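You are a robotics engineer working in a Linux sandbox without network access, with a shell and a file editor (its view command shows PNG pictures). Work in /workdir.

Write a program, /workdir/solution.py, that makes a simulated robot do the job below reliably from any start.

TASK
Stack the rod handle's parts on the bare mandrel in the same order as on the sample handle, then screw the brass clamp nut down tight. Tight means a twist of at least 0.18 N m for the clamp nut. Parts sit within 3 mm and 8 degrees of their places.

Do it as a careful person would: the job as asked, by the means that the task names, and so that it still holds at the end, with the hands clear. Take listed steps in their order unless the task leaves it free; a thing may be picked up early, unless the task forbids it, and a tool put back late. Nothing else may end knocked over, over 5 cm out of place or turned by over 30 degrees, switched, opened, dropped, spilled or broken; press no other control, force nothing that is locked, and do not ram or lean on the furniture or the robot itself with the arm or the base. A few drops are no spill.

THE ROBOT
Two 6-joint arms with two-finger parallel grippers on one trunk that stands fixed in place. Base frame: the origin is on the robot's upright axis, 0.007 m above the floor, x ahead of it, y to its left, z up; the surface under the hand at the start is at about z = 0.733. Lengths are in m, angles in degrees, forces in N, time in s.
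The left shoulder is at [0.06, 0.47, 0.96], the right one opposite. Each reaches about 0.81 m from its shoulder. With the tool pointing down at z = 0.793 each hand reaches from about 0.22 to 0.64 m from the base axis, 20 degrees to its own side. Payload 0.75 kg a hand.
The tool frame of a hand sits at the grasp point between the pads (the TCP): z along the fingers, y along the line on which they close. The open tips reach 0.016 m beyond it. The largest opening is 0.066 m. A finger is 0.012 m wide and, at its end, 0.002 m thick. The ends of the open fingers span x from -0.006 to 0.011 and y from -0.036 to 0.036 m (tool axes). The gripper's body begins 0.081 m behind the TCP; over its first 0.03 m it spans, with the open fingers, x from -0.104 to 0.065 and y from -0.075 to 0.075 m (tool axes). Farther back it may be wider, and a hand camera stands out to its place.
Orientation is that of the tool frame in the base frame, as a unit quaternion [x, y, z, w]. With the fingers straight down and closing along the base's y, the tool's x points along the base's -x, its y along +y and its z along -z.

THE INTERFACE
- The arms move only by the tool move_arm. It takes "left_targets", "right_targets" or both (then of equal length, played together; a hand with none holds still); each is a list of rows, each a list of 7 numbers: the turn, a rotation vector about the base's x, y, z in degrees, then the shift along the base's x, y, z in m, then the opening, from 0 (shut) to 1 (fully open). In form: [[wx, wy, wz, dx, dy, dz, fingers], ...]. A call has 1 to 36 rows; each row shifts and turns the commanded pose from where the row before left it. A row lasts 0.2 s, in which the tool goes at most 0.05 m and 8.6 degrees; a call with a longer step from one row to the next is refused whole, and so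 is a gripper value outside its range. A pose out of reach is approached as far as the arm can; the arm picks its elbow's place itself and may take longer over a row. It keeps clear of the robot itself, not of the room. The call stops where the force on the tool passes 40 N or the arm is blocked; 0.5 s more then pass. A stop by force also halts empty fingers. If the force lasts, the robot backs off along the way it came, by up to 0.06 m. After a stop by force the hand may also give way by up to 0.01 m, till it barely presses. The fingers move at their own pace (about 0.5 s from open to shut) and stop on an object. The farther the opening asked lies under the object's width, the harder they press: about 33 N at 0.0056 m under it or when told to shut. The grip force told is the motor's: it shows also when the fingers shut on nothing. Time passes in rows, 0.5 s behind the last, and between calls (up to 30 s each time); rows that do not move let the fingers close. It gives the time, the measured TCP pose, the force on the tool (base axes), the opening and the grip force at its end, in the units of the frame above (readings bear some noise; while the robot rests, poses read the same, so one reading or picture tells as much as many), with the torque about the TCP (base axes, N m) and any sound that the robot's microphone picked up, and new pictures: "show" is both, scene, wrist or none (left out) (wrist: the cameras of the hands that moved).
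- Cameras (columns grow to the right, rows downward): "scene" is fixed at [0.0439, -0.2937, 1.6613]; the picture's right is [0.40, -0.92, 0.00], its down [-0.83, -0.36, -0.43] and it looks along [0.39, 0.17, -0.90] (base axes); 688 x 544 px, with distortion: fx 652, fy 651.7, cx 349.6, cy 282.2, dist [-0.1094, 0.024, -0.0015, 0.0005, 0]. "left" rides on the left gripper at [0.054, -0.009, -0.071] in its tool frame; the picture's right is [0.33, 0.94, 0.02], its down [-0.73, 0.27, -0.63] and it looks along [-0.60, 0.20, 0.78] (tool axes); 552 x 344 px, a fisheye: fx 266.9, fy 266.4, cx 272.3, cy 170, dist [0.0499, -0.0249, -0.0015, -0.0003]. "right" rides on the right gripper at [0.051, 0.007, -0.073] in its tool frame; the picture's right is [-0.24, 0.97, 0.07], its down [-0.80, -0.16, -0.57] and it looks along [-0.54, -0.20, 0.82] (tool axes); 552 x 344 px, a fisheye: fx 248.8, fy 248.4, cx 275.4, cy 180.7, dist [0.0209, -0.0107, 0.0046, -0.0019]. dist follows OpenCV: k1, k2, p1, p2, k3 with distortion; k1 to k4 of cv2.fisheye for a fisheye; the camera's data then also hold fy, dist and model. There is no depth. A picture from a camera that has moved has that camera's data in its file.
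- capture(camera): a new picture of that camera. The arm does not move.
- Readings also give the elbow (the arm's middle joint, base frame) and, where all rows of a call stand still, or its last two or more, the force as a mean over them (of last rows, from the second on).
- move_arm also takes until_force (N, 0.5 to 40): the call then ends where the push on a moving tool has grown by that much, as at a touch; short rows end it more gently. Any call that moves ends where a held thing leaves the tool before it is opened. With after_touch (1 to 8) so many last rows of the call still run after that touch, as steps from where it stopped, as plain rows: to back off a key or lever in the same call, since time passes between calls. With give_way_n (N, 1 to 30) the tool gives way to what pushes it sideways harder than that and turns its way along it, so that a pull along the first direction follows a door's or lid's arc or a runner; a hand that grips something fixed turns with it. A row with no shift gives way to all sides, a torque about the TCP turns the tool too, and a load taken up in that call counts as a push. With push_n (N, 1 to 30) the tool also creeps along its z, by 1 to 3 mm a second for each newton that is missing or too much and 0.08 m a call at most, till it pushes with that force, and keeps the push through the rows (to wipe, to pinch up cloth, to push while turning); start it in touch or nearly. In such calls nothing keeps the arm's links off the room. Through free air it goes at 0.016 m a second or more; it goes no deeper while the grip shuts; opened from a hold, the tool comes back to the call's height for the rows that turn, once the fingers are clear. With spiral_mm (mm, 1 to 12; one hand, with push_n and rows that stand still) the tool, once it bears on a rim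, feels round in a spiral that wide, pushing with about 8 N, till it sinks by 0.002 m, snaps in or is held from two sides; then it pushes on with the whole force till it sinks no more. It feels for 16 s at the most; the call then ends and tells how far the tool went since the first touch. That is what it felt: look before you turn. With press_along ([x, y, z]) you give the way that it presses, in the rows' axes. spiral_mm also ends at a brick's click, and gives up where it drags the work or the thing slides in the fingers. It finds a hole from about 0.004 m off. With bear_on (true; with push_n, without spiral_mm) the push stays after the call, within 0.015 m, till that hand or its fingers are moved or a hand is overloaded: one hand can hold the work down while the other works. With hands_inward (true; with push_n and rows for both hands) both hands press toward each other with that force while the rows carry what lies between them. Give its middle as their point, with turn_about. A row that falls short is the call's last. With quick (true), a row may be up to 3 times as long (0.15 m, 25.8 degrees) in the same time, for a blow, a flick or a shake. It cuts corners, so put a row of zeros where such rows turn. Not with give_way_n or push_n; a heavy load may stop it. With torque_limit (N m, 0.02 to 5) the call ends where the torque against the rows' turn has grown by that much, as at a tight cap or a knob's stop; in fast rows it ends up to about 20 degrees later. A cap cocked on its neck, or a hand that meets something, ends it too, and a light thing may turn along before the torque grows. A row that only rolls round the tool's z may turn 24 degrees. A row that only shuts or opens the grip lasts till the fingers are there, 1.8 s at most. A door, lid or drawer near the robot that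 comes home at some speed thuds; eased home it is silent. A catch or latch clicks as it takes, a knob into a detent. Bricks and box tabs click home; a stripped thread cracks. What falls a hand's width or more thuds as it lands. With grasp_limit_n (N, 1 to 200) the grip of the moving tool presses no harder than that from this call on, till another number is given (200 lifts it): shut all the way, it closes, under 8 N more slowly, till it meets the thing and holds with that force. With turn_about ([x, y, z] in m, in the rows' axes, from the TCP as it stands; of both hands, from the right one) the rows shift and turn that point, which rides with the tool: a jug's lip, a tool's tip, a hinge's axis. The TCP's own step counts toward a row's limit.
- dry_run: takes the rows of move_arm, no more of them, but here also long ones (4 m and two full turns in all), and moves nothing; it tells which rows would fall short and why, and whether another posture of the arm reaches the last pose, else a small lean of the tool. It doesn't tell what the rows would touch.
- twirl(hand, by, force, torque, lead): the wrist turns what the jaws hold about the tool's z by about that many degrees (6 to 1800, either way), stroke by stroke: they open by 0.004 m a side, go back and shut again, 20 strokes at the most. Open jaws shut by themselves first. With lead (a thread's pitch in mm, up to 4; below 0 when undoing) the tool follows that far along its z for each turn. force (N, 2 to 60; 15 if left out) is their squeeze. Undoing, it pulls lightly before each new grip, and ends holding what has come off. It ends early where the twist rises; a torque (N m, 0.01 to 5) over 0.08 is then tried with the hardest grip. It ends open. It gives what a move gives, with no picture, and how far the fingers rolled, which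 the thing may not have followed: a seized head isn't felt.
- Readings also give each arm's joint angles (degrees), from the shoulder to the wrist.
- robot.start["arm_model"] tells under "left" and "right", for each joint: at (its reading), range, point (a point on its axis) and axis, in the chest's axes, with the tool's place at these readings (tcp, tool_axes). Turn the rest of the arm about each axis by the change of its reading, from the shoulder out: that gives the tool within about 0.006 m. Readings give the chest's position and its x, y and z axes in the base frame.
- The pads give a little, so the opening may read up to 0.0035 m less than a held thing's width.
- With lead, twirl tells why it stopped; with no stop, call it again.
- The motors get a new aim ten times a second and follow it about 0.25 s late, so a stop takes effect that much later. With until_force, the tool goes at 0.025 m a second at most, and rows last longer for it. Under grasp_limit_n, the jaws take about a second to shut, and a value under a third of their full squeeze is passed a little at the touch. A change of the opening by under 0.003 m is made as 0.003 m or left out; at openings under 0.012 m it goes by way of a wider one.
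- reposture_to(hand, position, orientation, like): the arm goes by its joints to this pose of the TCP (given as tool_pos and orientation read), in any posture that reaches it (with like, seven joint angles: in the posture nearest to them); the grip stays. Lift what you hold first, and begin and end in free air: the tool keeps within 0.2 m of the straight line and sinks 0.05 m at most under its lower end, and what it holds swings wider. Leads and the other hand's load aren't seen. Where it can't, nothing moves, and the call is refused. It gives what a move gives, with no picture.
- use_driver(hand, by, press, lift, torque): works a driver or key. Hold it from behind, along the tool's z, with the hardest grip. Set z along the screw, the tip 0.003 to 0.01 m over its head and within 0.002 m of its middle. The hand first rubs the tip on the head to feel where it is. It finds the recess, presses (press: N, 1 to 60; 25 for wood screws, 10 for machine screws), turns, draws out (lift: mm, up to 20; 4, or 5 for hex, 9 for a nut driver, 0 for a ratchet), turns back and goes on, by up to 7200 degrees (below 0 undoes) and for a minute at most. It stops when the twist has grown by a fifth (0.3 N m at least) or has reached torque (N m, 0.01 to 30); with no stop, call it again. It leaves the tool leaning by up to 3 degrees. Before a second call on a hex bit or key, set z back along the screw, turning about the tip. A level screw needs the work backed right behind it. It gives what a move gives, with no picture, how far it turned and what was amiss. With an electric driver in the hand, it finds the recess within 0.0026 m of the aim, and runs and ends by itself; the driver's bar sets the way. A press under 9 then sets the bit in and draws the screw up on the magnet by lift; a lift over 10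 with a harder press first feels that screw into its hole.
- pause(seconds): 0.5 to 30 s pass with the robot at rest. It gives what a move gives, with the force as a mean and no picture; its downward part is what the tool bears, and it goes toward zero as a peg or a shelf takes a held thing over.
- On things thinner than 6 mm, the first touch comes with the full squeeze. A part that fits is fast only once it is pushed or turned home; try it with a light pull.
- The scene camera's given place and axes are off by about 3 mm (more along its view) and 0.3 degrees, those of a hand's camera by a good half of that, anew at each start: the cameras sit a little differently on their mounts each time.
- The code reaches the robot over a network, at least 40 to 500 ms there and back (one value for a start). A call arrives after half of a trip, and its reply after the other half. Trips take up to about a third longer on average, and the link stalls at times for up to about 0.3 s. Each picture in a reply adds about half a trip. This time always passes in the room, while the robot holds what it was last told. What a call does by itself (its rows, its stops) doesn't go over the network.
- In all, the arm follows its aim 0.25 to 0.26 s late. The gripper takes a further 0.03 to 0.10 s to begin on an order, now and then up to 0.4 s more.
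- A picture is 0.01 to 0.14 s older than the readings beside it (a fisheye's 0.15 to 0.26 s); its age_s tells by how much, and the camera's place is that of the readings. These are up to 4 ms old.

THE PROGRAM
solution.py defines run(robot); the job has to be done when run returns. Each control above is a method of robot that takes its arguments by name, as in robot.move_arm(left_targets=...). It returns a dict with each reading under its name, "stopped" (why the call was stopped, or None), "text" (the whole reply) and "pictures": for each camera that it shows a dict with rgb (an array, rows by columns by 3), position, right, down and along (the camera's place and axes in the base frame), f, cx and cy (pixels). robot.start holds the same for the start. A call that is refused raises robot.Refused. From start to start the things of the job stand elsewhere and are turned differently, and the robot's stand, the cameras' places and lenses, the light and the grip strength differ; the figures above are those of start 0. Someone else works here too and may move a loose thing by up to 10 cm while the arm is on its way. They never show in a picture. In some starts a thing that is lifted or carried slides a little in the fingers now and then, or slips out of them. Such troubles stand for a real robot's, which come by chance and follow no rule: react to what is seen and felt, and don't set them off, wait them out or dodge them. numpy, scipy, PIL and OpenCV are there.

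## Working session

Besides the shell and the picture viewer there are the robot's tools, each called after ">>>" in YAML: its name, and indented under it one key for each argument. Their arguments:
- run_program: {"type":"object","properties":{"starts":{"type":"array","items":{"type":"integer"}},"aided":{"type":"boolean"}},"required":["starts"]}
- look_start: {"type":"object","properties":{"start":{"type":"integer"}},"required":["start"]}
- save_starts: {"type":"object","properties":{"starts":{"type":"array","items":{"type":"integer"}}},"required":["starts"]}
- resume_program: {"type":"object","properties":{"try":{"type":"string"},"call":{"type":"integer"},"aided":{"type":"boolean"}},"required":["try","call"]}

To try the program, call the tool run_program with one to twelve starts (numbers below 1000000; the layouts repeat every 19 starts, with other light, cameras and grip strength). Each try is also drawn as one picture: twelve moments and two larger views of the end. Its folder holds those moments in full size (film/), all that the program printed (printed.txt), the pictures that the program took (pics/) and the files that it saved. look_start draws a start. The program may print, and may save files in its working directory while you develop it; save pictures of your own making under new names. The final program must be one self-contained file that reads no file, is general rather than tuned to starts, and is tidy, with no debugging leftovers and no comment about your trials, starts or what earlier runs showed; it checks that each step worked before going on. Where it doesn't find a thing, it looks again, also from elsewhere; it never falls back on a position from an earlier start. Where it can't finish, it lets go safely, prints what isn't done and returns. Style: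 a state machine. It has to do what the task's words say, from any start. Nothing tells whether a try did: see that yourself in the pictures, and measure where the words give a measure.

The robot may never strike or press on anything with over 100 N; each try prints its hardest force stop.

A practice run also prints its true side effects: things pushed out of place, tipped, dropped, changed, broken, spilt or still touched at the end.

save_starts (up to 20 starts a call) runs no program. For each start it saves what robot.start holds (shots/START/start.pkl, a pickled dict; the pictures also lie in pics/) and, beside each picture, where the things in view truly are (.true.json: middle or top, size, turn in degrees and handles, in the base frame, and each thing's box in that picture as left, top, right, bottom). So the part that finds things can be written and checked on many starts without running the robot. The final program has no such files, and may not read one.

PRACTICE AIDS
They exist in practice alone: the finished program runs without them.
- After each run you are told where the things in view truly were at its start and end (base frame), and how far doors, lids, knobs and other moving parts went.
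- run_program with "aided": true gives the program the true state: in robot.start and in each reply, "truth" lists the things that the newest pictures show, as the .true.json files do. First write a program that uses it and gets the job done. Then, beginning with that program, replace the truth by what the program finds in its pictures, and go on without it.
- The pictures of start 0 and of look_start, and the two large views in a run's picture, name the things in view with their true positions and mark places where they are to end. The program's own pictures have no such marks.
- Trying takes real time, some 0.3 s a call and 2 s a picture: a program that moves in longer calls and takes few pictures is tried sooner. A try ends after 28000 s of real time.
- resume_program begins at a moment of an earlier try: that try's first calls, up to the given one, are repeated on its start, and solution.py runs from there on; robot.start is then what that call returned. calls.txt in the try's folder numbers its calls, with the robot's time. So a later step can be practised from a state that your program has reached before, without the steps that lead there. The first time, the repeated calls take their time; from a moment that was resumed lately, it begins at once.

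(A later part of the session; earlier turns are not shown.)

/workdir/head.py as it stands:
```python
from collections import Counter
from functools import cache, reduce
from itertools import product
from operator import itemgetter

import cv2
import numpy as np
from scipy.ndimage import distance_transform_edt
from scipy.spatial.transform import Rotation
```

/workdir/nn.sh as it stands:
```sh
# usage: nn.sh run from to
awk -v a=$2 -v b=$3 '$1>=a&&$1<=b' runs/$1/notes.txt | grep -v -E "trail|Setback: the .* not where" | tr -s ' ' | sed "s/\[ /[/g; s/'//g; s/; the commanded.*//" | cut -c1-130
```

>>> run_program:
  starts: [115,121,120,111,114,117]
  aided: true

```text
start 115: the program ran to its end; ended at 2601 s after 1558 calls; force stops 0; side effects: none; picture: runs/053_start115/film.png
truly, at the start (base frame, m): mandrel stand middle [0.495, -0.032, 0.851], turned -100.0 degrees; butt ring middle [0.403, -0.186, 0.745], turned 86.0 degrees; trim ring middle [0.416, 0.036, 0.743], turned -79.0 degrees; long cork grip middle [0.374, -0.03, 0.761], turned -119.0 degrees; burl ring middle [0.414, -0.073, 0.744], turned -5.0 degrees; trim ring middle [0.399, -0.286, 0.743], turned -75.0 degrees; rod reel seat middle [0.453, -0.29, 0.767], turned -1.0 degrees; trim ring middle [0.452, -0.131, 0.743], turned 85.0 degrees; short cork grip middle [0.48, 0.049, 0.751], turned -9.0 degrees; burl ring middle [0.457, -0.187, 0.744], turned -167.0 degrees; winding check middle [0.524, -0.181, 0.744], turned -33.0 degrees; clamp nut middle [0.346, -0.112, 0.746], turned -76.0 degrees; sample rod handle middle [0.531, 0.113, 0.853], turned -87.0 degrees; lid middle [0.608, -0.029, 0.949], turned -99.0 degrees; water bottle middle [0.608, -0.029, 0.845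], turned -99.0 degrees; spooler plug middle [0.683, 0.055, 0.801], turned -92.0 degrees
truly, at the end (base frame, m): mandrel stand middle [0.498, -0.031, 0.851], turned -128.0 degrees; butt ring middle [0.498, -0.031, 0.766], turned 105.0 degrees; trim ring middle [0.498, -0.031, 0.902], turned -120.0 degrees; long cork grip middle [0.498, -0.031, 0.802], turned -71.0 degrees; burl ring middle [0.498, -0.031, 0.935], turned -70.0 degrees; trim ring middle [0.498, -0.031, 0.839], turned -29.0 degrees; rod reel seat middle [0.498, -0.031, 0.87], turned 74.0 degrees; trim ring middle [0.498, -0.031, 0.776], turned 43.0 degrees; short cork grip middle [0.498, -0.031, 0.918], turned -17.0 degrees; burl ring middle [0.498, -0.031, 0.83], turned -112.0 degrees; winding check middle [0.498, -0.031, 0.945], turned -100.0 degrees; clamp nut middle [0.498, -0.031, 0.957], turned -145.0 degrees
truly, parts that move: power switch turns from -12 (shut) to 12 (open) degrees: 12 at the start, 12 to 12 on the way, 12 at the end; jog button slides from 0 (shut) to 4 (open) mm: -0 at the start, -0 to -0 on the way, -0 at the end; run switch turns from -22 (shut) to 22 (open) degrees: -22 at the start, -22 to -22 on the way, -22 at the end
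193 Setback: stopped in row 7 (right hand): the held thing left the tool; the comma
319 Setback: the blue ring sits askew in the fingers
389 Setback: the short cork is not where it was
1091 tighten [0.0, 0.05, 0.08, 0.04, 0.08, 0.07, 0.06, 0.06, 0.05, 0.06, 0.04, 0.07, 0.01, 0.04, 0.07, 0.08, 0.12] -8.2
1134 tighten [0.0, 0.03, 0.08, 0.02, -0.01, 0.03, -0.01, 0.04, 0.07, 0.06, 0.07, 0.04, -0.06, 0.04, 0.07, 0.01, -0.01] -8.4
1177 tighten [0.0, -0.01, 0.04, 0.06, 0.0, 0.05, 0.03, 0.03, 0.01, 0.02, -0.01, -0.05, 0.03, -0.01, -0.02, 0.05, 0.02] -9.0
1200 tighten [0.0, -0.06, -0.06, -0.01, -0.01, -0.03, 0.04, 0.03, 0.04, 0.04, 0.02, -0.01, 0.03, -0.03, -0.04, 0.07, 0.0] -9.2
1200 Setback: the nut is not down tight
1512 tighten [0.0, 0.11, 0.13, 0.14, 0.14, 0.15, 0.17, 0.17, 0.24, 0.3, 0.25, 0.2, 0.2, 0.2, 0.22, 0.19, 0.2] -10.3
1556 tighten [0.0, 0.12, 0.18, 0.23, 0.25, 0.05, 0.21, 0.28, 0.14, 0.19, 0.06, 0.07, 0.13, 0.11, 0.04, 0.11, 0.01] -10.3
1556 The nut took a twist of 0.30 N m.
1558 Done: the handle is stacked and the nut is tight.

start 121: the program ran to its end; ended at 2168 s after 1271 calls; force stops 0; side effects: none; picture: runs/053_start121/film.png
truly, at the start (base frame, m): mandrel stand middle [0.428, -0.012, 0.859], turned -84.0 degrees; butt ring middle [0.261, -0.008, 0.751], turned -162.0 degrees; trim ring middle [0.458, -0.115, 0.748], turned -72.0 degrees; long cork grip middle [0.438, -0.264, 0.767], turned -30.0 degrees; burl ring middle [0.356, 0.059, 0.75], turned -177.0 degrees; trim ring middle [0.409, -0.15, 0.748], turned -169.0 degrees; rod reel seat middle [0.319, -0.036, 0.773], turned 80.0 degrees; trim ring middle [0.438, -0.182, 0.748], turned -142.0 degrees; short cork grip middle [0.288, -0.178, 0.757], turned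 -169.0 degrees; burl ring middle [0.3, 0.063, 0.75], turned 5.0 degrees; winding check middle [0.297, -0.252, 0.749], turned 3.0 degrees; clamp nut middle [0.316, -0.107, 0.752], turned 165.0 degrees; sample rod handle middle [0.475, 0.088, 0.86], turned -82.0 degrees; lid middle [0.566, -0.051, 0.954], turned -99.0 degrees; soaking tub middle [0.564, -0.193, 0.782], turned -90.0 degrees; spooler plug middle [0.58, 0.057, 0.806], turned -90.0 degrees
truly, at the end (base frame, m): mandrel stand middle [0.427, -0.015, 0.859], turned -121.0 degrees; butt ring middle [0.428, -0.015, 0.772], turned 70.0 degrees; trim ring middle [0.427, -0.015, 0.911], turned -18.0 degrees; long cork grip middle [0.427, -0.015, 0.809], turned -63.0 degrees; burl ring middle [0.427, -0.015, 0.945], turned 175.0 degrees; trim ring middle [0.427, -0.015, 0.847], turned 115.0 degrees; rod reel seat middle [0.427, -0.015, 0.879], turned 25.0 degrees; trim ring middle [0.428, -0.015, 0.782], turned -137.0 degrees; short cork grip middle [0.427, -0.015, 0.927], turned 109.0 degrees; burl ring middle [0.427, -0.015, 0.837], turned -26.0 degrees; winding check middle [0.427, -0.015, 0.955], turned 23.0 degrees; clamp nut middle [0.427, -0.015, 0.967], turned 43.0 degrees; motor shaft middle [0.563, -0.667, 0.828], turned to -0.0 degrees (shut 0.0, open 360.0); take-up spool middle [0.547, -0.711, 0.828], turned -20.0 degrees; power switch middle [0.601, -0.522, 0.847], turned to 12.0 degrees (shut -12.0, open 12.0); speed dial middle [0.634, -0.529, 0.845], turned to 0.0 degrees (shut 0.0, open 240.0)
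truly, parts that move: power switch turns from -12 (shut) to 12 (open) degrees: 12 at the start, 12 to 12 on the way, 12 at the end; speed dial turns from 0 (shut) to 240 (open) degrees: 0 at the start, 0 to 0 on the way, 0 at the end; motor shaft turns from 0 (shut) to 360 (open) degrees: -0 at the start, -0 to -0 on the way, -0 at the end
119 Setback: the long cork is not where it was
210 Setback: the red ring is not where it was
1066 Setback: stopped in row 8 (right hand): the held thing left the tool; the comma
1228 tighten [0.0, 0.18, 0.14, 0.19, 0.2, 0.3, 0.2, 0.13, 0.23, 0.21, 0.24, 0.16, 0.23, 0.28, 0.33, 0.32, 0.3] -12.6
1269 tighten [0.0, 0.09, 0.25, 0.07, 0.09, 0.33, 0.25, 0.17, 0.24, 0.22, 0.12, 0.16, 0.21, 0.3, 0.28, 0.19, 0.33] -12.4
1269 The nut took a twist of 0.33 N m.
1271 Done: the handle is stacked and the nut is tight.

start 120: the program ran to its end; ended at 1772 s after 1089 calls; force stops 0; side effects: none; picture: runs/053_start120/film.png
truly, at the start (base frame, m): mandrel stand middle [0.497, 0.237, 0.86], turned -103.0 degrees; butt ring middle [0.539, -0.016, 0.748], turned 143.0 degrees; trim ring middle [0.295, 0.267, 0.745], turned 57.0 degrees; long cork grip middle [0.451, -0.119, 0.764], turned 69.0 degrees; burl ring middle [0.434, -0.03, 0.747], turned 48.0 degrees; trim ring middle [0.405, 0.132, 0.745], turned 48.0 degrees; rod reel seat middle [0.466, 0.059, 0.77], turned 98.0 degrees; trim ring middle [0.421, 0.045, 0.745], turned -150.0 degrees; short cork grip middle [0.351, 0.052, 0.753], turned -101.0 degrees; burl ring middle [0.361, 0.19, 0.747], turned -52.0 degrees; winding check middle [0.37, -0.118, 0.746], turned 112.0 degrees; clamp nut middle [0.352, -0.062, 0.748], turned -129.0 degrees;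 sample rod handle middle [0.379, 0.277, 0.861], turned -77.0 degrees; lid middle [0.552, 0.132, 0.951], turned -83.0 degrees; water bottle middle [0.552, 0.132, 0.847], turned -83.0 degrees; spooler plug middle [0.653, 0.27, 0.803], turned -84.0 degrees
truly, at the end (base frame, m): mandrel stand middle [0.498, 0.238, 0.86], turned -106.0 degrees; butt ring middle [0.498, 0.238, 0.769], turned -179.0 degrees; trim ring middle [0.498, 0.238, 0.78], turned 13.0 degrees; long cork grip middle [0.499, 0.238, 0.807], turned 167.0 degrees; burl ring middle [0.498, 0.238, 0.949], turned -119.0 degrees; trim ring middle [0.498, 0.238, 0.847], turned 73.0 degrees; rod reel seat middle [0.498, 0.238, 0.88], turned 177.0 degrees; trim ring middle [0.498, 0.238, 0.913], turned 98.0 degrees; short cork grip middle [0.498, 0.238, 0.93], turned -143.0 degrees; burl ring middle [0.498, 0.238, 0.837], turned 63.0 degrees; winding check middle [0.498, 0.238, 0.96], turned 126.0 degrees; clamp nut middle [0.498, 0.238, 0.972], turned 98.0 degrees; sample rod handle middle [0.379, 0.277, 0.861], turned -77.0 degrees
truly, parts that move: jog button slides from 0 (shut) to 4 (open) mm: -0 at the start, -0 to -0 on the way, -0 at the end
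19 Setback: the butt ring is not where it was
190 Setback: the blue ring is not where it was
1044 tighten [0.0, 0.14, 0.12, 0.17, 0.21, 0.23, 0.23, 0.21, 0.25, 0.19, 0.16, 0.12, 0.08, 0.12, 0.11, 0.2, 0.24] -16.5
1087 tighten [0.0, 0.3, 0.22, 0.21, 0.17, 0.13, 0.14, 0.22, 0.29, 0.24, 0.24, 0.2, 0.16, 0.11, 0.13, 0.17, 0.26] -16.4
1087 The nut took a twist of 0.30 N m.
1089 Done: the handle is stacked and the nut is tight.

start 111: the program ran to its end; ended at 1686 s after 1091 calls; force stops 0; side effects: none; picture: runs/053_start111/film.png
truly, at the start (base frame, m): mandrel stand middle [0.402, 0.064, 0.85], turned 85.0 degrees; butt ring middle [0.269, -0.092, 0.737], turned -86.0 degrees; trim ring middle [0.294, 0.08, 0.734], turned -100.0 degrees; long cork grip middle [0.389, -0.055, 0.754], turned 115.0 degrees; burl ring middle [0.237, -0.131, 0.736], turned -174.0 degrees; trim ring middle [0.248, 0.05, 0.734], turned 156.0 degrees; rod reel seat middle [0.375, -0.172, 0.76], turned 75.0 degrees; trim ring middle [0.242, -0.204, 0.734], turned -121.0 degrees; short cork grip middle [0.274, 0.166, 0.743], turned 171.0 degrees; burl ring middle [0.36, 0.221, 0.736], turned -115.0 degrees; winding check middle [0.296, -0.008, 0.735], turned -44.0 degrees; clamp nut middle [0.313, -0.136, 0.738], turned 36.0 degrees; sample rod handle middle [0.468, 0.153, 0.851], turned -100.0 degrees; water bottle middle [0.469, -0.029, 0.837], turned -88.0 degrees; spooler plug middle [0.581, 0.093, 0.792], turned -96.0 degrees; soaking tub middle [0.538, -0.154, 0.766], turned -96.0 degrees
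truly, at the end (base frame, m): mandrel stand middle [0.404, 0.065, 0.85], turned 81.0 degrees; butt ring middle [0.404, 0.065, 0.759], turned 48.0 degrees; trim ring middle [0.405, 0.065, 0.77], turned 112.0 degrees; long cork grip middle [0.404, 0.066, 0.797], turned -77.0 degrees; burl ring middle [0.404, 0.066, 0.939], turned 39.0 degrees; trim ring middle [0.404, 0.066, 0.837], turned -153.0 degrees; rod reel seat middle [0.404, 0.065, 0.87], turned -77.0 degrees; trim ring middle [0.404, 0.065, 0.903], turned -110.0 degrees; short cork grip middle [0.404, 0.066, 0.92], turned 87.0 degrees; burl ring middle [0.404, 0.066, 0.827], turned -19.0 degrees; winding check middle [0.404, 0.065, 0.95], turned 2.0 degrees; clamp nut middle [0.404, 0.065, 0.962], turned 90.0 degrees; take-up spool middle [0.462, -0.667, 0.814], turned -27.0 degrees; motor shaft middle [0.483, -0.625, 0.814], turned to -0.0 degrees (shut 0.0, open 360.0); power switch middle [0.537, -0.485, 0.833], turned to 12.0 degrees (shut -12.0, open 12.0); jog button middle [0.538, -0.484, 0.806], slid to -0.0 (shut 0.0, open 0.004)
truly, parts that move: power switch turns from -12 (shut) to 12 (open) degrees: 12 at the start, 12 to 12 on the way, 12 at the end; jog button slides from 0 (shut) to 4 (open) mm: -0 at the start, -0 to -0 on the way, -0 at the end; speed dial turns from 0 (shut) to 240 (open) degrees: 0 at the start, 0 to 0 on the way, 0 at the end; run switch turns from -22 (shut) to 22 (open) degrees: -22 at the start, -22 to -22 on the way, -22 at the end; motor shaft turns from 0 (shut) to 360 (open) degrees: -0 at the start, -0 to -0 on the way, -0 at the end
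20 Setback: the butt ring is not where it was
352 Setback: the burl ring was not caught
1089 tighten [0.0, 0.17, 0.21, 0.29, 0.25, 0.2, 0.15, 0.21, 0.22, 0.28, 0.28, 0.33] -12.2
1089 The nut took a twist of 0.33 N m.
1091 Done: the handle is stacked and the nut is tight.

start 114: the program ran to its end; ended at 1390 s after 844 calls; force stops 0; side effects: none; picture: runs/053_start114/film.png
truly, at the start (base frame, m): mandrel stand middle [0.412, -0.026, 0.845], turned -83.0 degrees; butt ring middle [0.222, -0.181, 0.739], turned -4.0 degrees; trim ring middle [0.259, 0.012, 0.737], turned 38.0 degrees; long cork grip middle [0.342, -0.149, 0.755], turned -107.0 degrees; burl ring middle [0.437, -0.159, 0.738], turned 164.0 degrees; trim ring middle [0.332, -0.299, 0.737], turned 5.0 degrees; rod reel seat middle [0.389, -0.217, 0.761], turned 69.0 degrees; trim ring middle [0.331, -0.247, 0.737], turned -32.0 degrees; short cork grip middle [0.279, 0.068, 0.745], turned 4.0 degrees; burl ring middle [0.269, 0.115, 0.738], turned 107.0 degrees; winding check middle [0.323, 0.004, 0.737], turned -147.0 degrees; clamp nut middle [0.312, -0.053, 0.74], turned -22.0 degrees; sample rod handle middle [0.409, 0.092, 0.847], turned -101.0 degrees; lid middle [0.541, -0.097, 0.943], turned -94.0 degrees; water bottle middle [0.541, -0.097, 0.839], turned -94.0 degrees; spooler plug middle [0.579, 0.017, 0.795], turned -96.0 degrees
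truly, at the end (base frame, m): mandrel stand middle [0.408, -0.026, 0.845], turned -104.0 degrees; butt ring middle [0.408, -0.026, 0.76], turned -87.0 degrees; trim ring middle [0.408, -0.026, 0.896], turned -67.0 degrees; long cork grip middle [0.408, -0.026, 0.796], turned 12.0 degrees; burl ring middle [0.408, -0.026, 0.824], turned 7.0 degrees; trim ring middle [0.408, -0.026, 0.833], turned -53.0 degrees; rod reel seat middle [0.408, -0.027, 0.865], turned 137.0 degrees; trim ring middle [0.408, -0.026, 0.77], turned -65.0 degrees; short cork grip middle [0.408, -0.026, 0.912], turned -120.0 degrees; burl ring middle [0.408, -0.026, 0.93], turned 25.0 degrees; winding check middle [0.408, -0.026, 0.94], turned -49.0 degrees; clamp nut middle [0.408, -0.026, 0.952], turned -159.0 degrees; power switch middle [0.541, -0.562, 0.835], turned to 12.0 degrees (shut -12.0, open 12.0); motor shaft middle [0.488, -0.702, 0.817], turned to -0.0 degrees (shut 0.0, open 360.0); take-up spool middle [0.467, -0.744, 0.817], turned -26.0 degrees; speed dial middle [0.573, -0.571, 0.834], turned to 0.0 degrees (shut 0.0, open 240.0)
truly, parts that move: power switch turns from -12 (shut) to 12 (open) degrees: 12 at the start, 12 to 12 on the way, 12 at the end; line guide slides from -50 (shut) to 36 (open) mm: 0 at the start, 0 to 0 on the way, 0 at the end; speed dial turns from 0 (shut) to 240 (open) degrees: 0 at the start, 0 to 0 on the way, 0 at the end; drag knob turns from 0 (shut) to 240 (open) degrees: 120 at the start, 120 to 120 on the way, 120 at the end; motor shaft turns from 0 (shut) to 360 (open) degrees: -0 at the start, -0 to -0 on the way, -0 at the end
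25 Setback: the butt ring is not where it was
30 Setback: the butt ring is not where it was
37 Setback: the butt ring is not where it was
804 tighten [0.0, 0.13, 0.19, 0.27, 0.17, 0.25, 0.22, 0.2, 0.23, 0.15, 0.16, 0.21, 0.23, 0.29, 0.32, 0.34, 0.25] -12.9
842 tighten [0.0, 0.26, 0.22, 0.17, 0.25, 0.09, 0.22, 0.2, 0.24, 0.31, 0.2, 0.34, 0.27, 0.25, 0.22, 0.15, 0.12] -13.4
842 The nut took a twist of 0.34 N m.
844 Done: the handle is stacked and the nut is tight.

start 117: the program ran to its end; ended at 2271 s after 1397 calls; force stops 0; side effects: none; picture: runs/053_start117/film.png
truly, at the start (base frame, m): mandrel stand middle [0.326, 0.091, 0.861], turned -179.0 degrees; butt ring middle [0.322, 0.218, 0.756], turned 141.0 degrees; trim ring middle [0.227, 0.274, 0.753], turned 33.0 degrees; long cork grip middle [0.401, -0.023, 0.771], turned 21.0 degrees; burl ring middle [0.299, -0.044, 0.755], turned 168.0 degrees; trim ring middle [0.332, 0.011, 0.753], turned 10.0 degrees; rod reel seat middle [0.357, -0.065, 0.777], turned -52.0 degrees; trim ring middle [0.229, 0.105, 0.753], turned 64.0 degrees; short cork grip middle [0.22, -0.026, 0.761], turned -18.0 degrees; burl ring middle [0.355, -0.178, 0.755], turned -120.0 degrees; winding check middle [0.241, 0.193, 0.754], turned 10.0 degrees; clamp nut middle [0.291, -0.097, 0.756], turned 14.0 degrees; lid middle [0.514, 0.112, 0.959], turned -112.0 degrees; sample rod handle middle [0.408, 0.226, 0.863], turned -102.0 degrees; water bottle middle [0.514, 0.112, 0.856], turned -112.0 degrees; spooler plug middle [0.526, 0.206, 0.811], turned -91.0 degrees
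truly, at the end (base frame, m): mandrel stand middle [0.334, 0.095, 0.861], turned 162.0 degrees; butt ring middle [0.335, 0.095, 0.776], turned 57.0 degrees; trim ring middle [0.335, 0.095, 0.786], turned 105.0 degrees; long cork grip middle [0.335, 0.095, 0.812], turned 97.0 degrees; burl ring middle [0.335, 0.095, 0.84], turned -167.0 degrees; trim ring middle [0.335, 0.095, 0.849], turned -12.0 degrees; rod reel seat middle [0.335, 0.095, 0.881], turned -73.0 degrees; trim ring middle [0.335, 0.095, 0.912], turned 153.0 degrees; short cork grip middle [0.335, 0.095, 0.928], turned 62.0 degrees; burl ring middle [0.335, 0.095, 0.945], turned 147.0 degrees; winding check middle [0.335, 0.095, 0.955], turned -104.0 degrees; clamp nut middle [0.334, 0.095, 0.967], turned -135.0 degrees; take-up spool middle [0.485, -0.562, 0.833], turned -21.0 degrees; motor shaft middle [0.502, -0.518, 0.833], turned to -0.0 degrees (shut 0.0, open 360.0); line guide middle [0.574, -0.53, 0.851], slid to 0.0 (shut -0.05, open 0.036); power switch middle [0.541, -0.374, 0.851], turned to 12.0 degrees (shut -12.0, open 12.0)
truly, parts that move: power switch turns from -12 (shut) to 12 (open) degrees: 12 at the start, 12 to 12 on the way, 12 at the end; motor shaft turns from 0 (shut) to 360 (open) degrees: -0 at the start, -0 to -0 on the way, -0 at the end; jog button slides from 0 (shut) to 4 (open) mm: -0 at the start, -0 to -0 on the way, -0 at the end; line guide slides from -50 (shut) to 36 (open) mm: 0 at the start, 0 to 0 on the way, 0 at the end; speed dial turns from 0 (shut) to 240 (open) degrees: 0 at the start, 0 to 0 on the way, 0 at the end; run switch turns from -22 (shut) to 22 (open) degrees: -22 at the start, -22 to -22 on the way, -22 at the end
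119 Setback: the butt ring does not go on
153 Setback: the butt ring is not where it was
278 Setback: the butt ring does not go on
433 Setback: the fingers do not get round the long cork
1117 Setback: out of reach
1372 tighten [0.0, 0.06, 0.09, 0.16, 0.17, 0.19, 0.26, 0.29, 0.22, 0.28, 0.24, 0.21, 0.11, 0.16, 0.21, 0.29, 0.3] -15.1
1395 tighten [0.0, 0.29, 0.27, 0.28] -15.1
1395 The nut took a twist of 0.30 N m.
1397 Done: the handle is stacked and the nut is tight.
```

```bash
cd /workdir; for s in 115 121 120 111 114 117; do echo == $s; grep -E "^[0-9]+ (tip|rehearse| +again| +votes)" runs/053_start$s/notes.txt | tr -s ' ' | sed 's/\[ /[/g' | cut -c1-150; done; grep -h regain runs/053*/notes.txt | awk '{print $NF}' | sort -n | tail -8 | tr '\n' ' '; sh nn.sh 053_start117 40 300 | grep -E "STOPPED|IN " | cut -c1-50 | paste - - -
```

```text
== 115
6 votes [1.5 -12. 0. ] 0.53
6 tip [495.8 -27.7 962.5] scale 0.919 table 0.7383 [-2.8 -0.8 -0. ] [45. 20.] [-1.7 -1.9 2.7 -1.9 -2.5 3.5 -1.4 -0.8 1. ] 0.082
9 votes [2.5 0.5 0. ] 0.54
9 again [2.1 -0.1 1.3]
12 rehearse [497.9 -27.8 963.8] rod [0. 0. 225.6] stray [0.4 0. 0. ] True 0.69
== 121
6 votes [6. 0. 0.] 0.42
6 tip [425.8 -17.8 975. ] scale 0.941 table 0.7431 [-0.2 -1.4 0. ] [51. 14.] [1.7 0.5 -2.2 -0.1 0.5 -0.6 2.5 2. -3.1] 0.047
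9 votes [1.5 1. 0. ] 0.49
9 again [3.5 2.2 -4. ]
12 rehearse [429.1 -15.8 970.9] rod [0. 0. 227.8] stray [1.1 0.3 0. ] True 0.67
== 120
6 votes [13.5 4.5 0. ] 0.39
6 tip [488.1 241.5 980.4] scale 0.972 table 0.7392 [1.4 -2.1 -0. ] [-28. 0.] [7.7 -2.6 -8.1 7.3 -0.9 -8.1 7.8 -3.8 -7.6] 0.064
9 votes [3.5 -2.5 0. ] 0.56
9 again [3.2 -2. -0.1]
12 rehearse [491.7 239.6 980.3] rod [1.8 0.4 241.1] stray [0.5 -0.2 -0. ] False 0.62
== 111
6 votes [3.5 21. 0. ] 0.38
6 tip [396.9 54.8 971.3] scale 0.966 table 0.7381 [5.1 -1.5 0. ] [-51. 0.] [-1.4 5.5 5.1 -5.6 1.6 3.6 -1.3 0.2 4.6] 0.057
9 votes [-1.5 -2. 0. ] 0.59
9 again [-1.2 -2.4 -1.5]
12 rehearse [395.8 52.4 969.8] rod [1. -0.7 231.6] stray [-0.6 0. -0. ] False 0.48
== 114
9 votes [18. -4.5 0. ] 0.35
9 tip [411.1 -35.1 961.9] scale 0.919 table 0.7399 [-1. -4.9 0. ] [51. 8.] [-0.6 -1. 1.9 -2.1 -2.5 2.6 -0.5 0.7 2.1] 0.023
12 votes [3. -0.5 0. ] 0.48
12 again [2.7 -0.9 1. ]
15 rehearse [414. -36.2 963. ] rod [-1.7 -1.7 223.1] stray [-0.6 -0.1 -0. ] False 0.58
== 117
6 votes [-15.5 -6.5 0. ] 0.47
6 tip [326.1 88.3 970.2] scale 0.938 table 0.7472 [-1.8 3.8 -0. ] [-55. 0.] [-0.7 1.6 3. -0.8 0.8 3.8 -0.9 3.1 3.2] 0.031
9 votes [1.5 -2. 0. ] 0.53
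9 again [1.1 -1.7 0.5]
12 rehearse [327.6 86.7 970.7] rod [-0.8 0.1 223.4] stray [-0.8 0.9 -0. ] False 0.58
142 votes [-1.5 -0.5 0. ] 0.58
142 tip [326.1 87. 971.6] scale 0.928 table 0.7491 [-2. 4. -0.] [-55. 0.] [-0.7 1.5 3.5 -0.8 0.3 3.4 -1.4 3. 3. ] 0.028
145 votes [1. -0.5 0. ] 0.55
145 again [0.7 -0.2 0.4]
148 rehearse [327. 87.1 971.9] rod [-0.4 0.7 222.8] stray [-0.1 0.1 -0. ] False 0.54
301 votes [-1.5 0.5 0. ] 0.56
301 tip [326.1 86.7 971.6] scale 0.928 table 0.7492 [-2. 4. -0.] [-55. 0.] [-0.9 1.9 3.8 -0.8 0.2 3.4 -1.4 3.1 3.5] 0.027
304 votes [0.5 0. 0. ] 0.56
304 again [0.7 0.3 0.4]
307 rehearse [327. 86.7 972. ] rod [-0.3 0.6 222.8] stray [-0. 0.5 -0. ] False 0.6
12.1 12.3 12.5 12.6 14.5 15.1 18.7 32.1 43 STOPPED [-0.3 6.4 0. ] drop 0.0	51 STOPPED [0.2 -0.4 -0.2] drop 0.0	60 STOPPED [0.7 -0.5 0. ] drop -0.1
68 STOPPED [-0.1 0.2 0.2] drop -0.1	76 STOPPED [0.9 0.8 0.1] drop -0.0	84 STOPPED [-0.8 -0.5 0.4] drop 0.0
92 STOPPED [1.7 0.1 0.1] drop 0.0	102 STOPPED [-0.8 1.5 0.3] drop 0.0	111 STOPPED [-0.4 -0.1 0.1] drop 0.1
119 STOPPED [1.7 0.3 -0.2] drop 0.1	197 STOPPED [-7.8 4.5 1.7] drop 0.0	205 STOPPED [-6.9 -0.3 -0. ] drop 1.7
215 STOPPED [-6.1 0.3 -0. ] drop 1.7	224 STOPPED [-7.4 0.3 -0.1] drop 1.7	234 STOPPED [-7.3 -0. -0.1] drop 1.7
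242 STOPPED [-7.8 -1.9 0.2] drop 1.7	252 STOPPED [-6.6 0.2 -0.1] drop 1.7	260 STOPPED [-6.7 -1.8 -0.3] drop 1.7
270 STOPPED [-6.9 0.9 -0.2] drop 1.6	278 STOPPED [-7. -1.1 -0.3] drop 1.6	
```

```bash
cd /workdir && sh nn.sh 053_start117 17 52; echo ...; sh nn.sh 053_start117 170 206; echo ...; sh nn.sh 053_start117 310 365; grep regain runs/053*/notes.txt | awk '$NF>11' | sed 's/.notes.txt//' | tr -s ' ' | cut -c14- | tr '\n' ';'
```

```text
17 regain False 3.0
18 butt ring left [333.5 224.4] [-138. 0.] 0.008 0.015
19 part [-10.9 -1.6 -122.9] dz 3 [1.1 0.9] 0.9 0.94
19 kinds {butt: 0.93, reel: 0.34}
19 close in 0.011 0.025
20 part [0.1 -4.2 -37. ] dz 3 [3.9 4. ] 0.98 0.97
20 kinds {butt: 0.96}
31 touch True -2.3 [-0.2 -0.4 -0.6] 0.93
31 off [1.3 -2. 0. ] 3.3
32 held [-1. -0.9 -0.4] [4.4 3.9] 0.87 0.0258
34 held [-1. -0.8 -0. ] [-3.2 3.1] 0.88 0.0258
34 tip [-0.7 -0.4 -0. ] [-1.2 -0.1] False 0.81
43 STOPPED [-0.3 6.4 0. ] drop 0.0
44 held [-1.3 -0.6 -0.4] [-2.3 3.4] 0.87 0.0258
44 tip [-0. 0.5 -0. ] [-0.3 0.1] False 0.89
51 STOPPED [0.2 -0.4 -0.2] drop 0.0
52 held [-1.4 -0.9 -0.3] [-1.4 3.5] 0.89 0.0258
52 tip [-0.1 0.2 0. ] [-0.7 0.2] False 0.86
...
185 touch True -0.9 [-2.2 -0.5 -1.4] 0.88
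185 off [2.4 -1.1 -0.5] -1.5
186 held [-2.7 -0.9 2.5] [3.2 1.9] 0.85 0.0254
188 held [-3.1 -0.8 2.8] [-7. 0.8] 0.87 0.0254
188 tip [-0.3 -0.5 -0. ] [-0.4 -0.2] False 0.83
197 STOPPED [-7.8 4.5 1.7] drop 0.0
198 held [-2.9 -1. 2.9] [-6. 1.8] 0.86 0.0254
198 tip [0.1 -0.4 -0. ] [0.1 -0.2] False 0.79
205 STOPPED [-6.9 -0.3 -0. ] drop 1.7
206 held [-3. -0.8 2.6] [-5.9 1.8] 0.88 0.0254
206 tip [0.2 0.1 0. ] [0.1 0.3] False 0.82
...
310 lies [-12.3 -0.7 -119.1] 2 [0. 0. 100.] 0.95 [1.11, 1.08, 1.07, 0.88, 1.16, 1.14, 1.14, 1.78]
310 clear 0.98
310 close in 0.01 0.034
311 lies [-0.6 -2.6 -54.4] 1 [0. 0. 100.] 0.97 [1.31, 0.81, 0.97, 1.2, 1.17, 1.29, 1.23, 1.82]
311 clear 0.98
312 part [-0.9 4.3 -117.6] dz 1 [1.1 1.5] 0.99 0.95
312 kinds {butt: 0.95, reel: 0.33}
312 close in 0.01 0.032
313 part [-3.3 0.9 -39.9] dz 1 [3.7 4.2] 0.95 0.97
313 kinds {butt: 0.96}
324 touch True -2.4 [-1.6 -1.5 -0.7] 0.94
324 off [3.3 0.6 0. ] 8.0
339 touch True 0.3 [0.5 0.3 1.6] 1.0
339 off [0.8 0.4 0. ] 5.0
340 held [0.2 -0.9 -0.2] [3. 3.8] 0.94 0.0256
342 held [-0.4 -1.3 0.2] [-2.6 4. ] 0.87 0.0256
342 tip [-0.6 0.3 -0. ] [-0.9 -0.2] False 0.75
350 STOPPED [0.4 5.7 -0.6] drop 0.0
351 held [-0.2 -0.8 -0. ] [-1.7 2.9] 0.89 0.0256
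351 tip [-0.5 0.7 -0. ] [-0.3 -0.3] False 0.83
360 STOPPED [0.1 0.5 -0.2] drop -0.6
361 held [-0.5 -1. -0. ] [-1.8 3. ] 0.88 0.0256
361 tip [-0.2 -0.3 0. ] [0.1 -1.5] False 0.86
t111:1091 regain True 12.1;t114:844 regain True 12.5;t115:195 regain True 12.6;t117:297 regain False 32.1;t117:1119 regain True 12.3;t117:1397 regain True 15.1;t120:1089 regain True 14.5;t121:1069 regain True 18.7;
```

```bash
cd /workdir && ls -t | head -30 && wc -l src/* && cat mkfinal.py
```

```text
runs
__pycache__
solution.py
x_lim.py
e75.py
bt1.py
fs1.py
exp.py
e74.py
fv1.py
tx3.py
tx2.py
tx1.py
cp1.py
tb3.py
tb2.py
tb1.py
m3.py
final_v2.py
e73.py
fn3.py
e72.py
src_bak13
fn2.py
fn1.pkl
fn1.py
tg1.py
e71.py
st.py
st100.py
   67 src/10_geometry.py
  226 src/20_vision.py
   58 src/22_sample.py
  132 src/25_fit.py
  282 src/28_arm.py
  104 src/30_room.py
  881 src/40_job.py
   13 src/50_run.py
 1763 total
import ast,glob,re,sys
src=open('head.py').read()+''.join(open(f).read() for f in sorted(glob.glob('src/*.py')))
lines=src.split('\n'); drop=set()
for n in ast.walk(ast.parse(src)):
    if isinstance(n,ast.Expr) and isinstance(n.value,ast.Call) and getattr(n.value.func,'id','')=='note':
        drop|=set(range(n.lineno-1,n.end_lineno))
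out='\n'.join(l for i,l in enumerate(lines) if i not in drop)
tree=ast.parse(out)
assert 'note(' not in out
# unused locals / names
allnames={n.id for n in ast.walk(tree) if isinstance(n,ast.Name) and isinstance(n.ctx,ast.Load)}|{n.attr for n in ast.walk(tree) if isinstance(n,ast.Attribute) and isinstance(n.ctx,ast.Load)}
for f in ast.walk(tree):
    if isinstance(f,ast.FunctionDef):
        st={n.id for n in ast.walk(f) if isinstance(n,ast.Name) and isinstance(n.ctx,ast.Store)}|{a.arg for a in f.args.args}
        ld={n.id for n in ast.walk(f) if isinstance(n,ast.Name) and isinstance(n.ctx,ast.Load)}
        un=st-ld-{'_','self'}
        if un: print('unused in',f.name,un)
        if f.name not in allnames and f.name not in('run','__init__'): print('unused def',f.name)
for n in tree.body:
    if isinstance(n,ast.Assign):
        for t in ast.walk(n.targets[0]):
            if isinstance(t,ast.Name) and t.id not in allnames: print('unused const',t.id)
    if isinstance(n,(ast.Import,ast.ImportFrom)):
        for a in n.names:
            if (a.asname or a.name) not in allnames: print('unused import',a.name)
for n in ast.walk(tree):
    if isinstance(n,ast.Attribute) and isinstance(n.ctx,ast.Store) and n.attr not in allnames: print('unused attr',n.attr)
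open(sys.argv[1] if len(sys.argv)>1 else 'solution.py','w').write(out)
print(len(out.split('\n')),'lines',len(out),'bytes; longest',max(map(len,out.split('\n'))))
```

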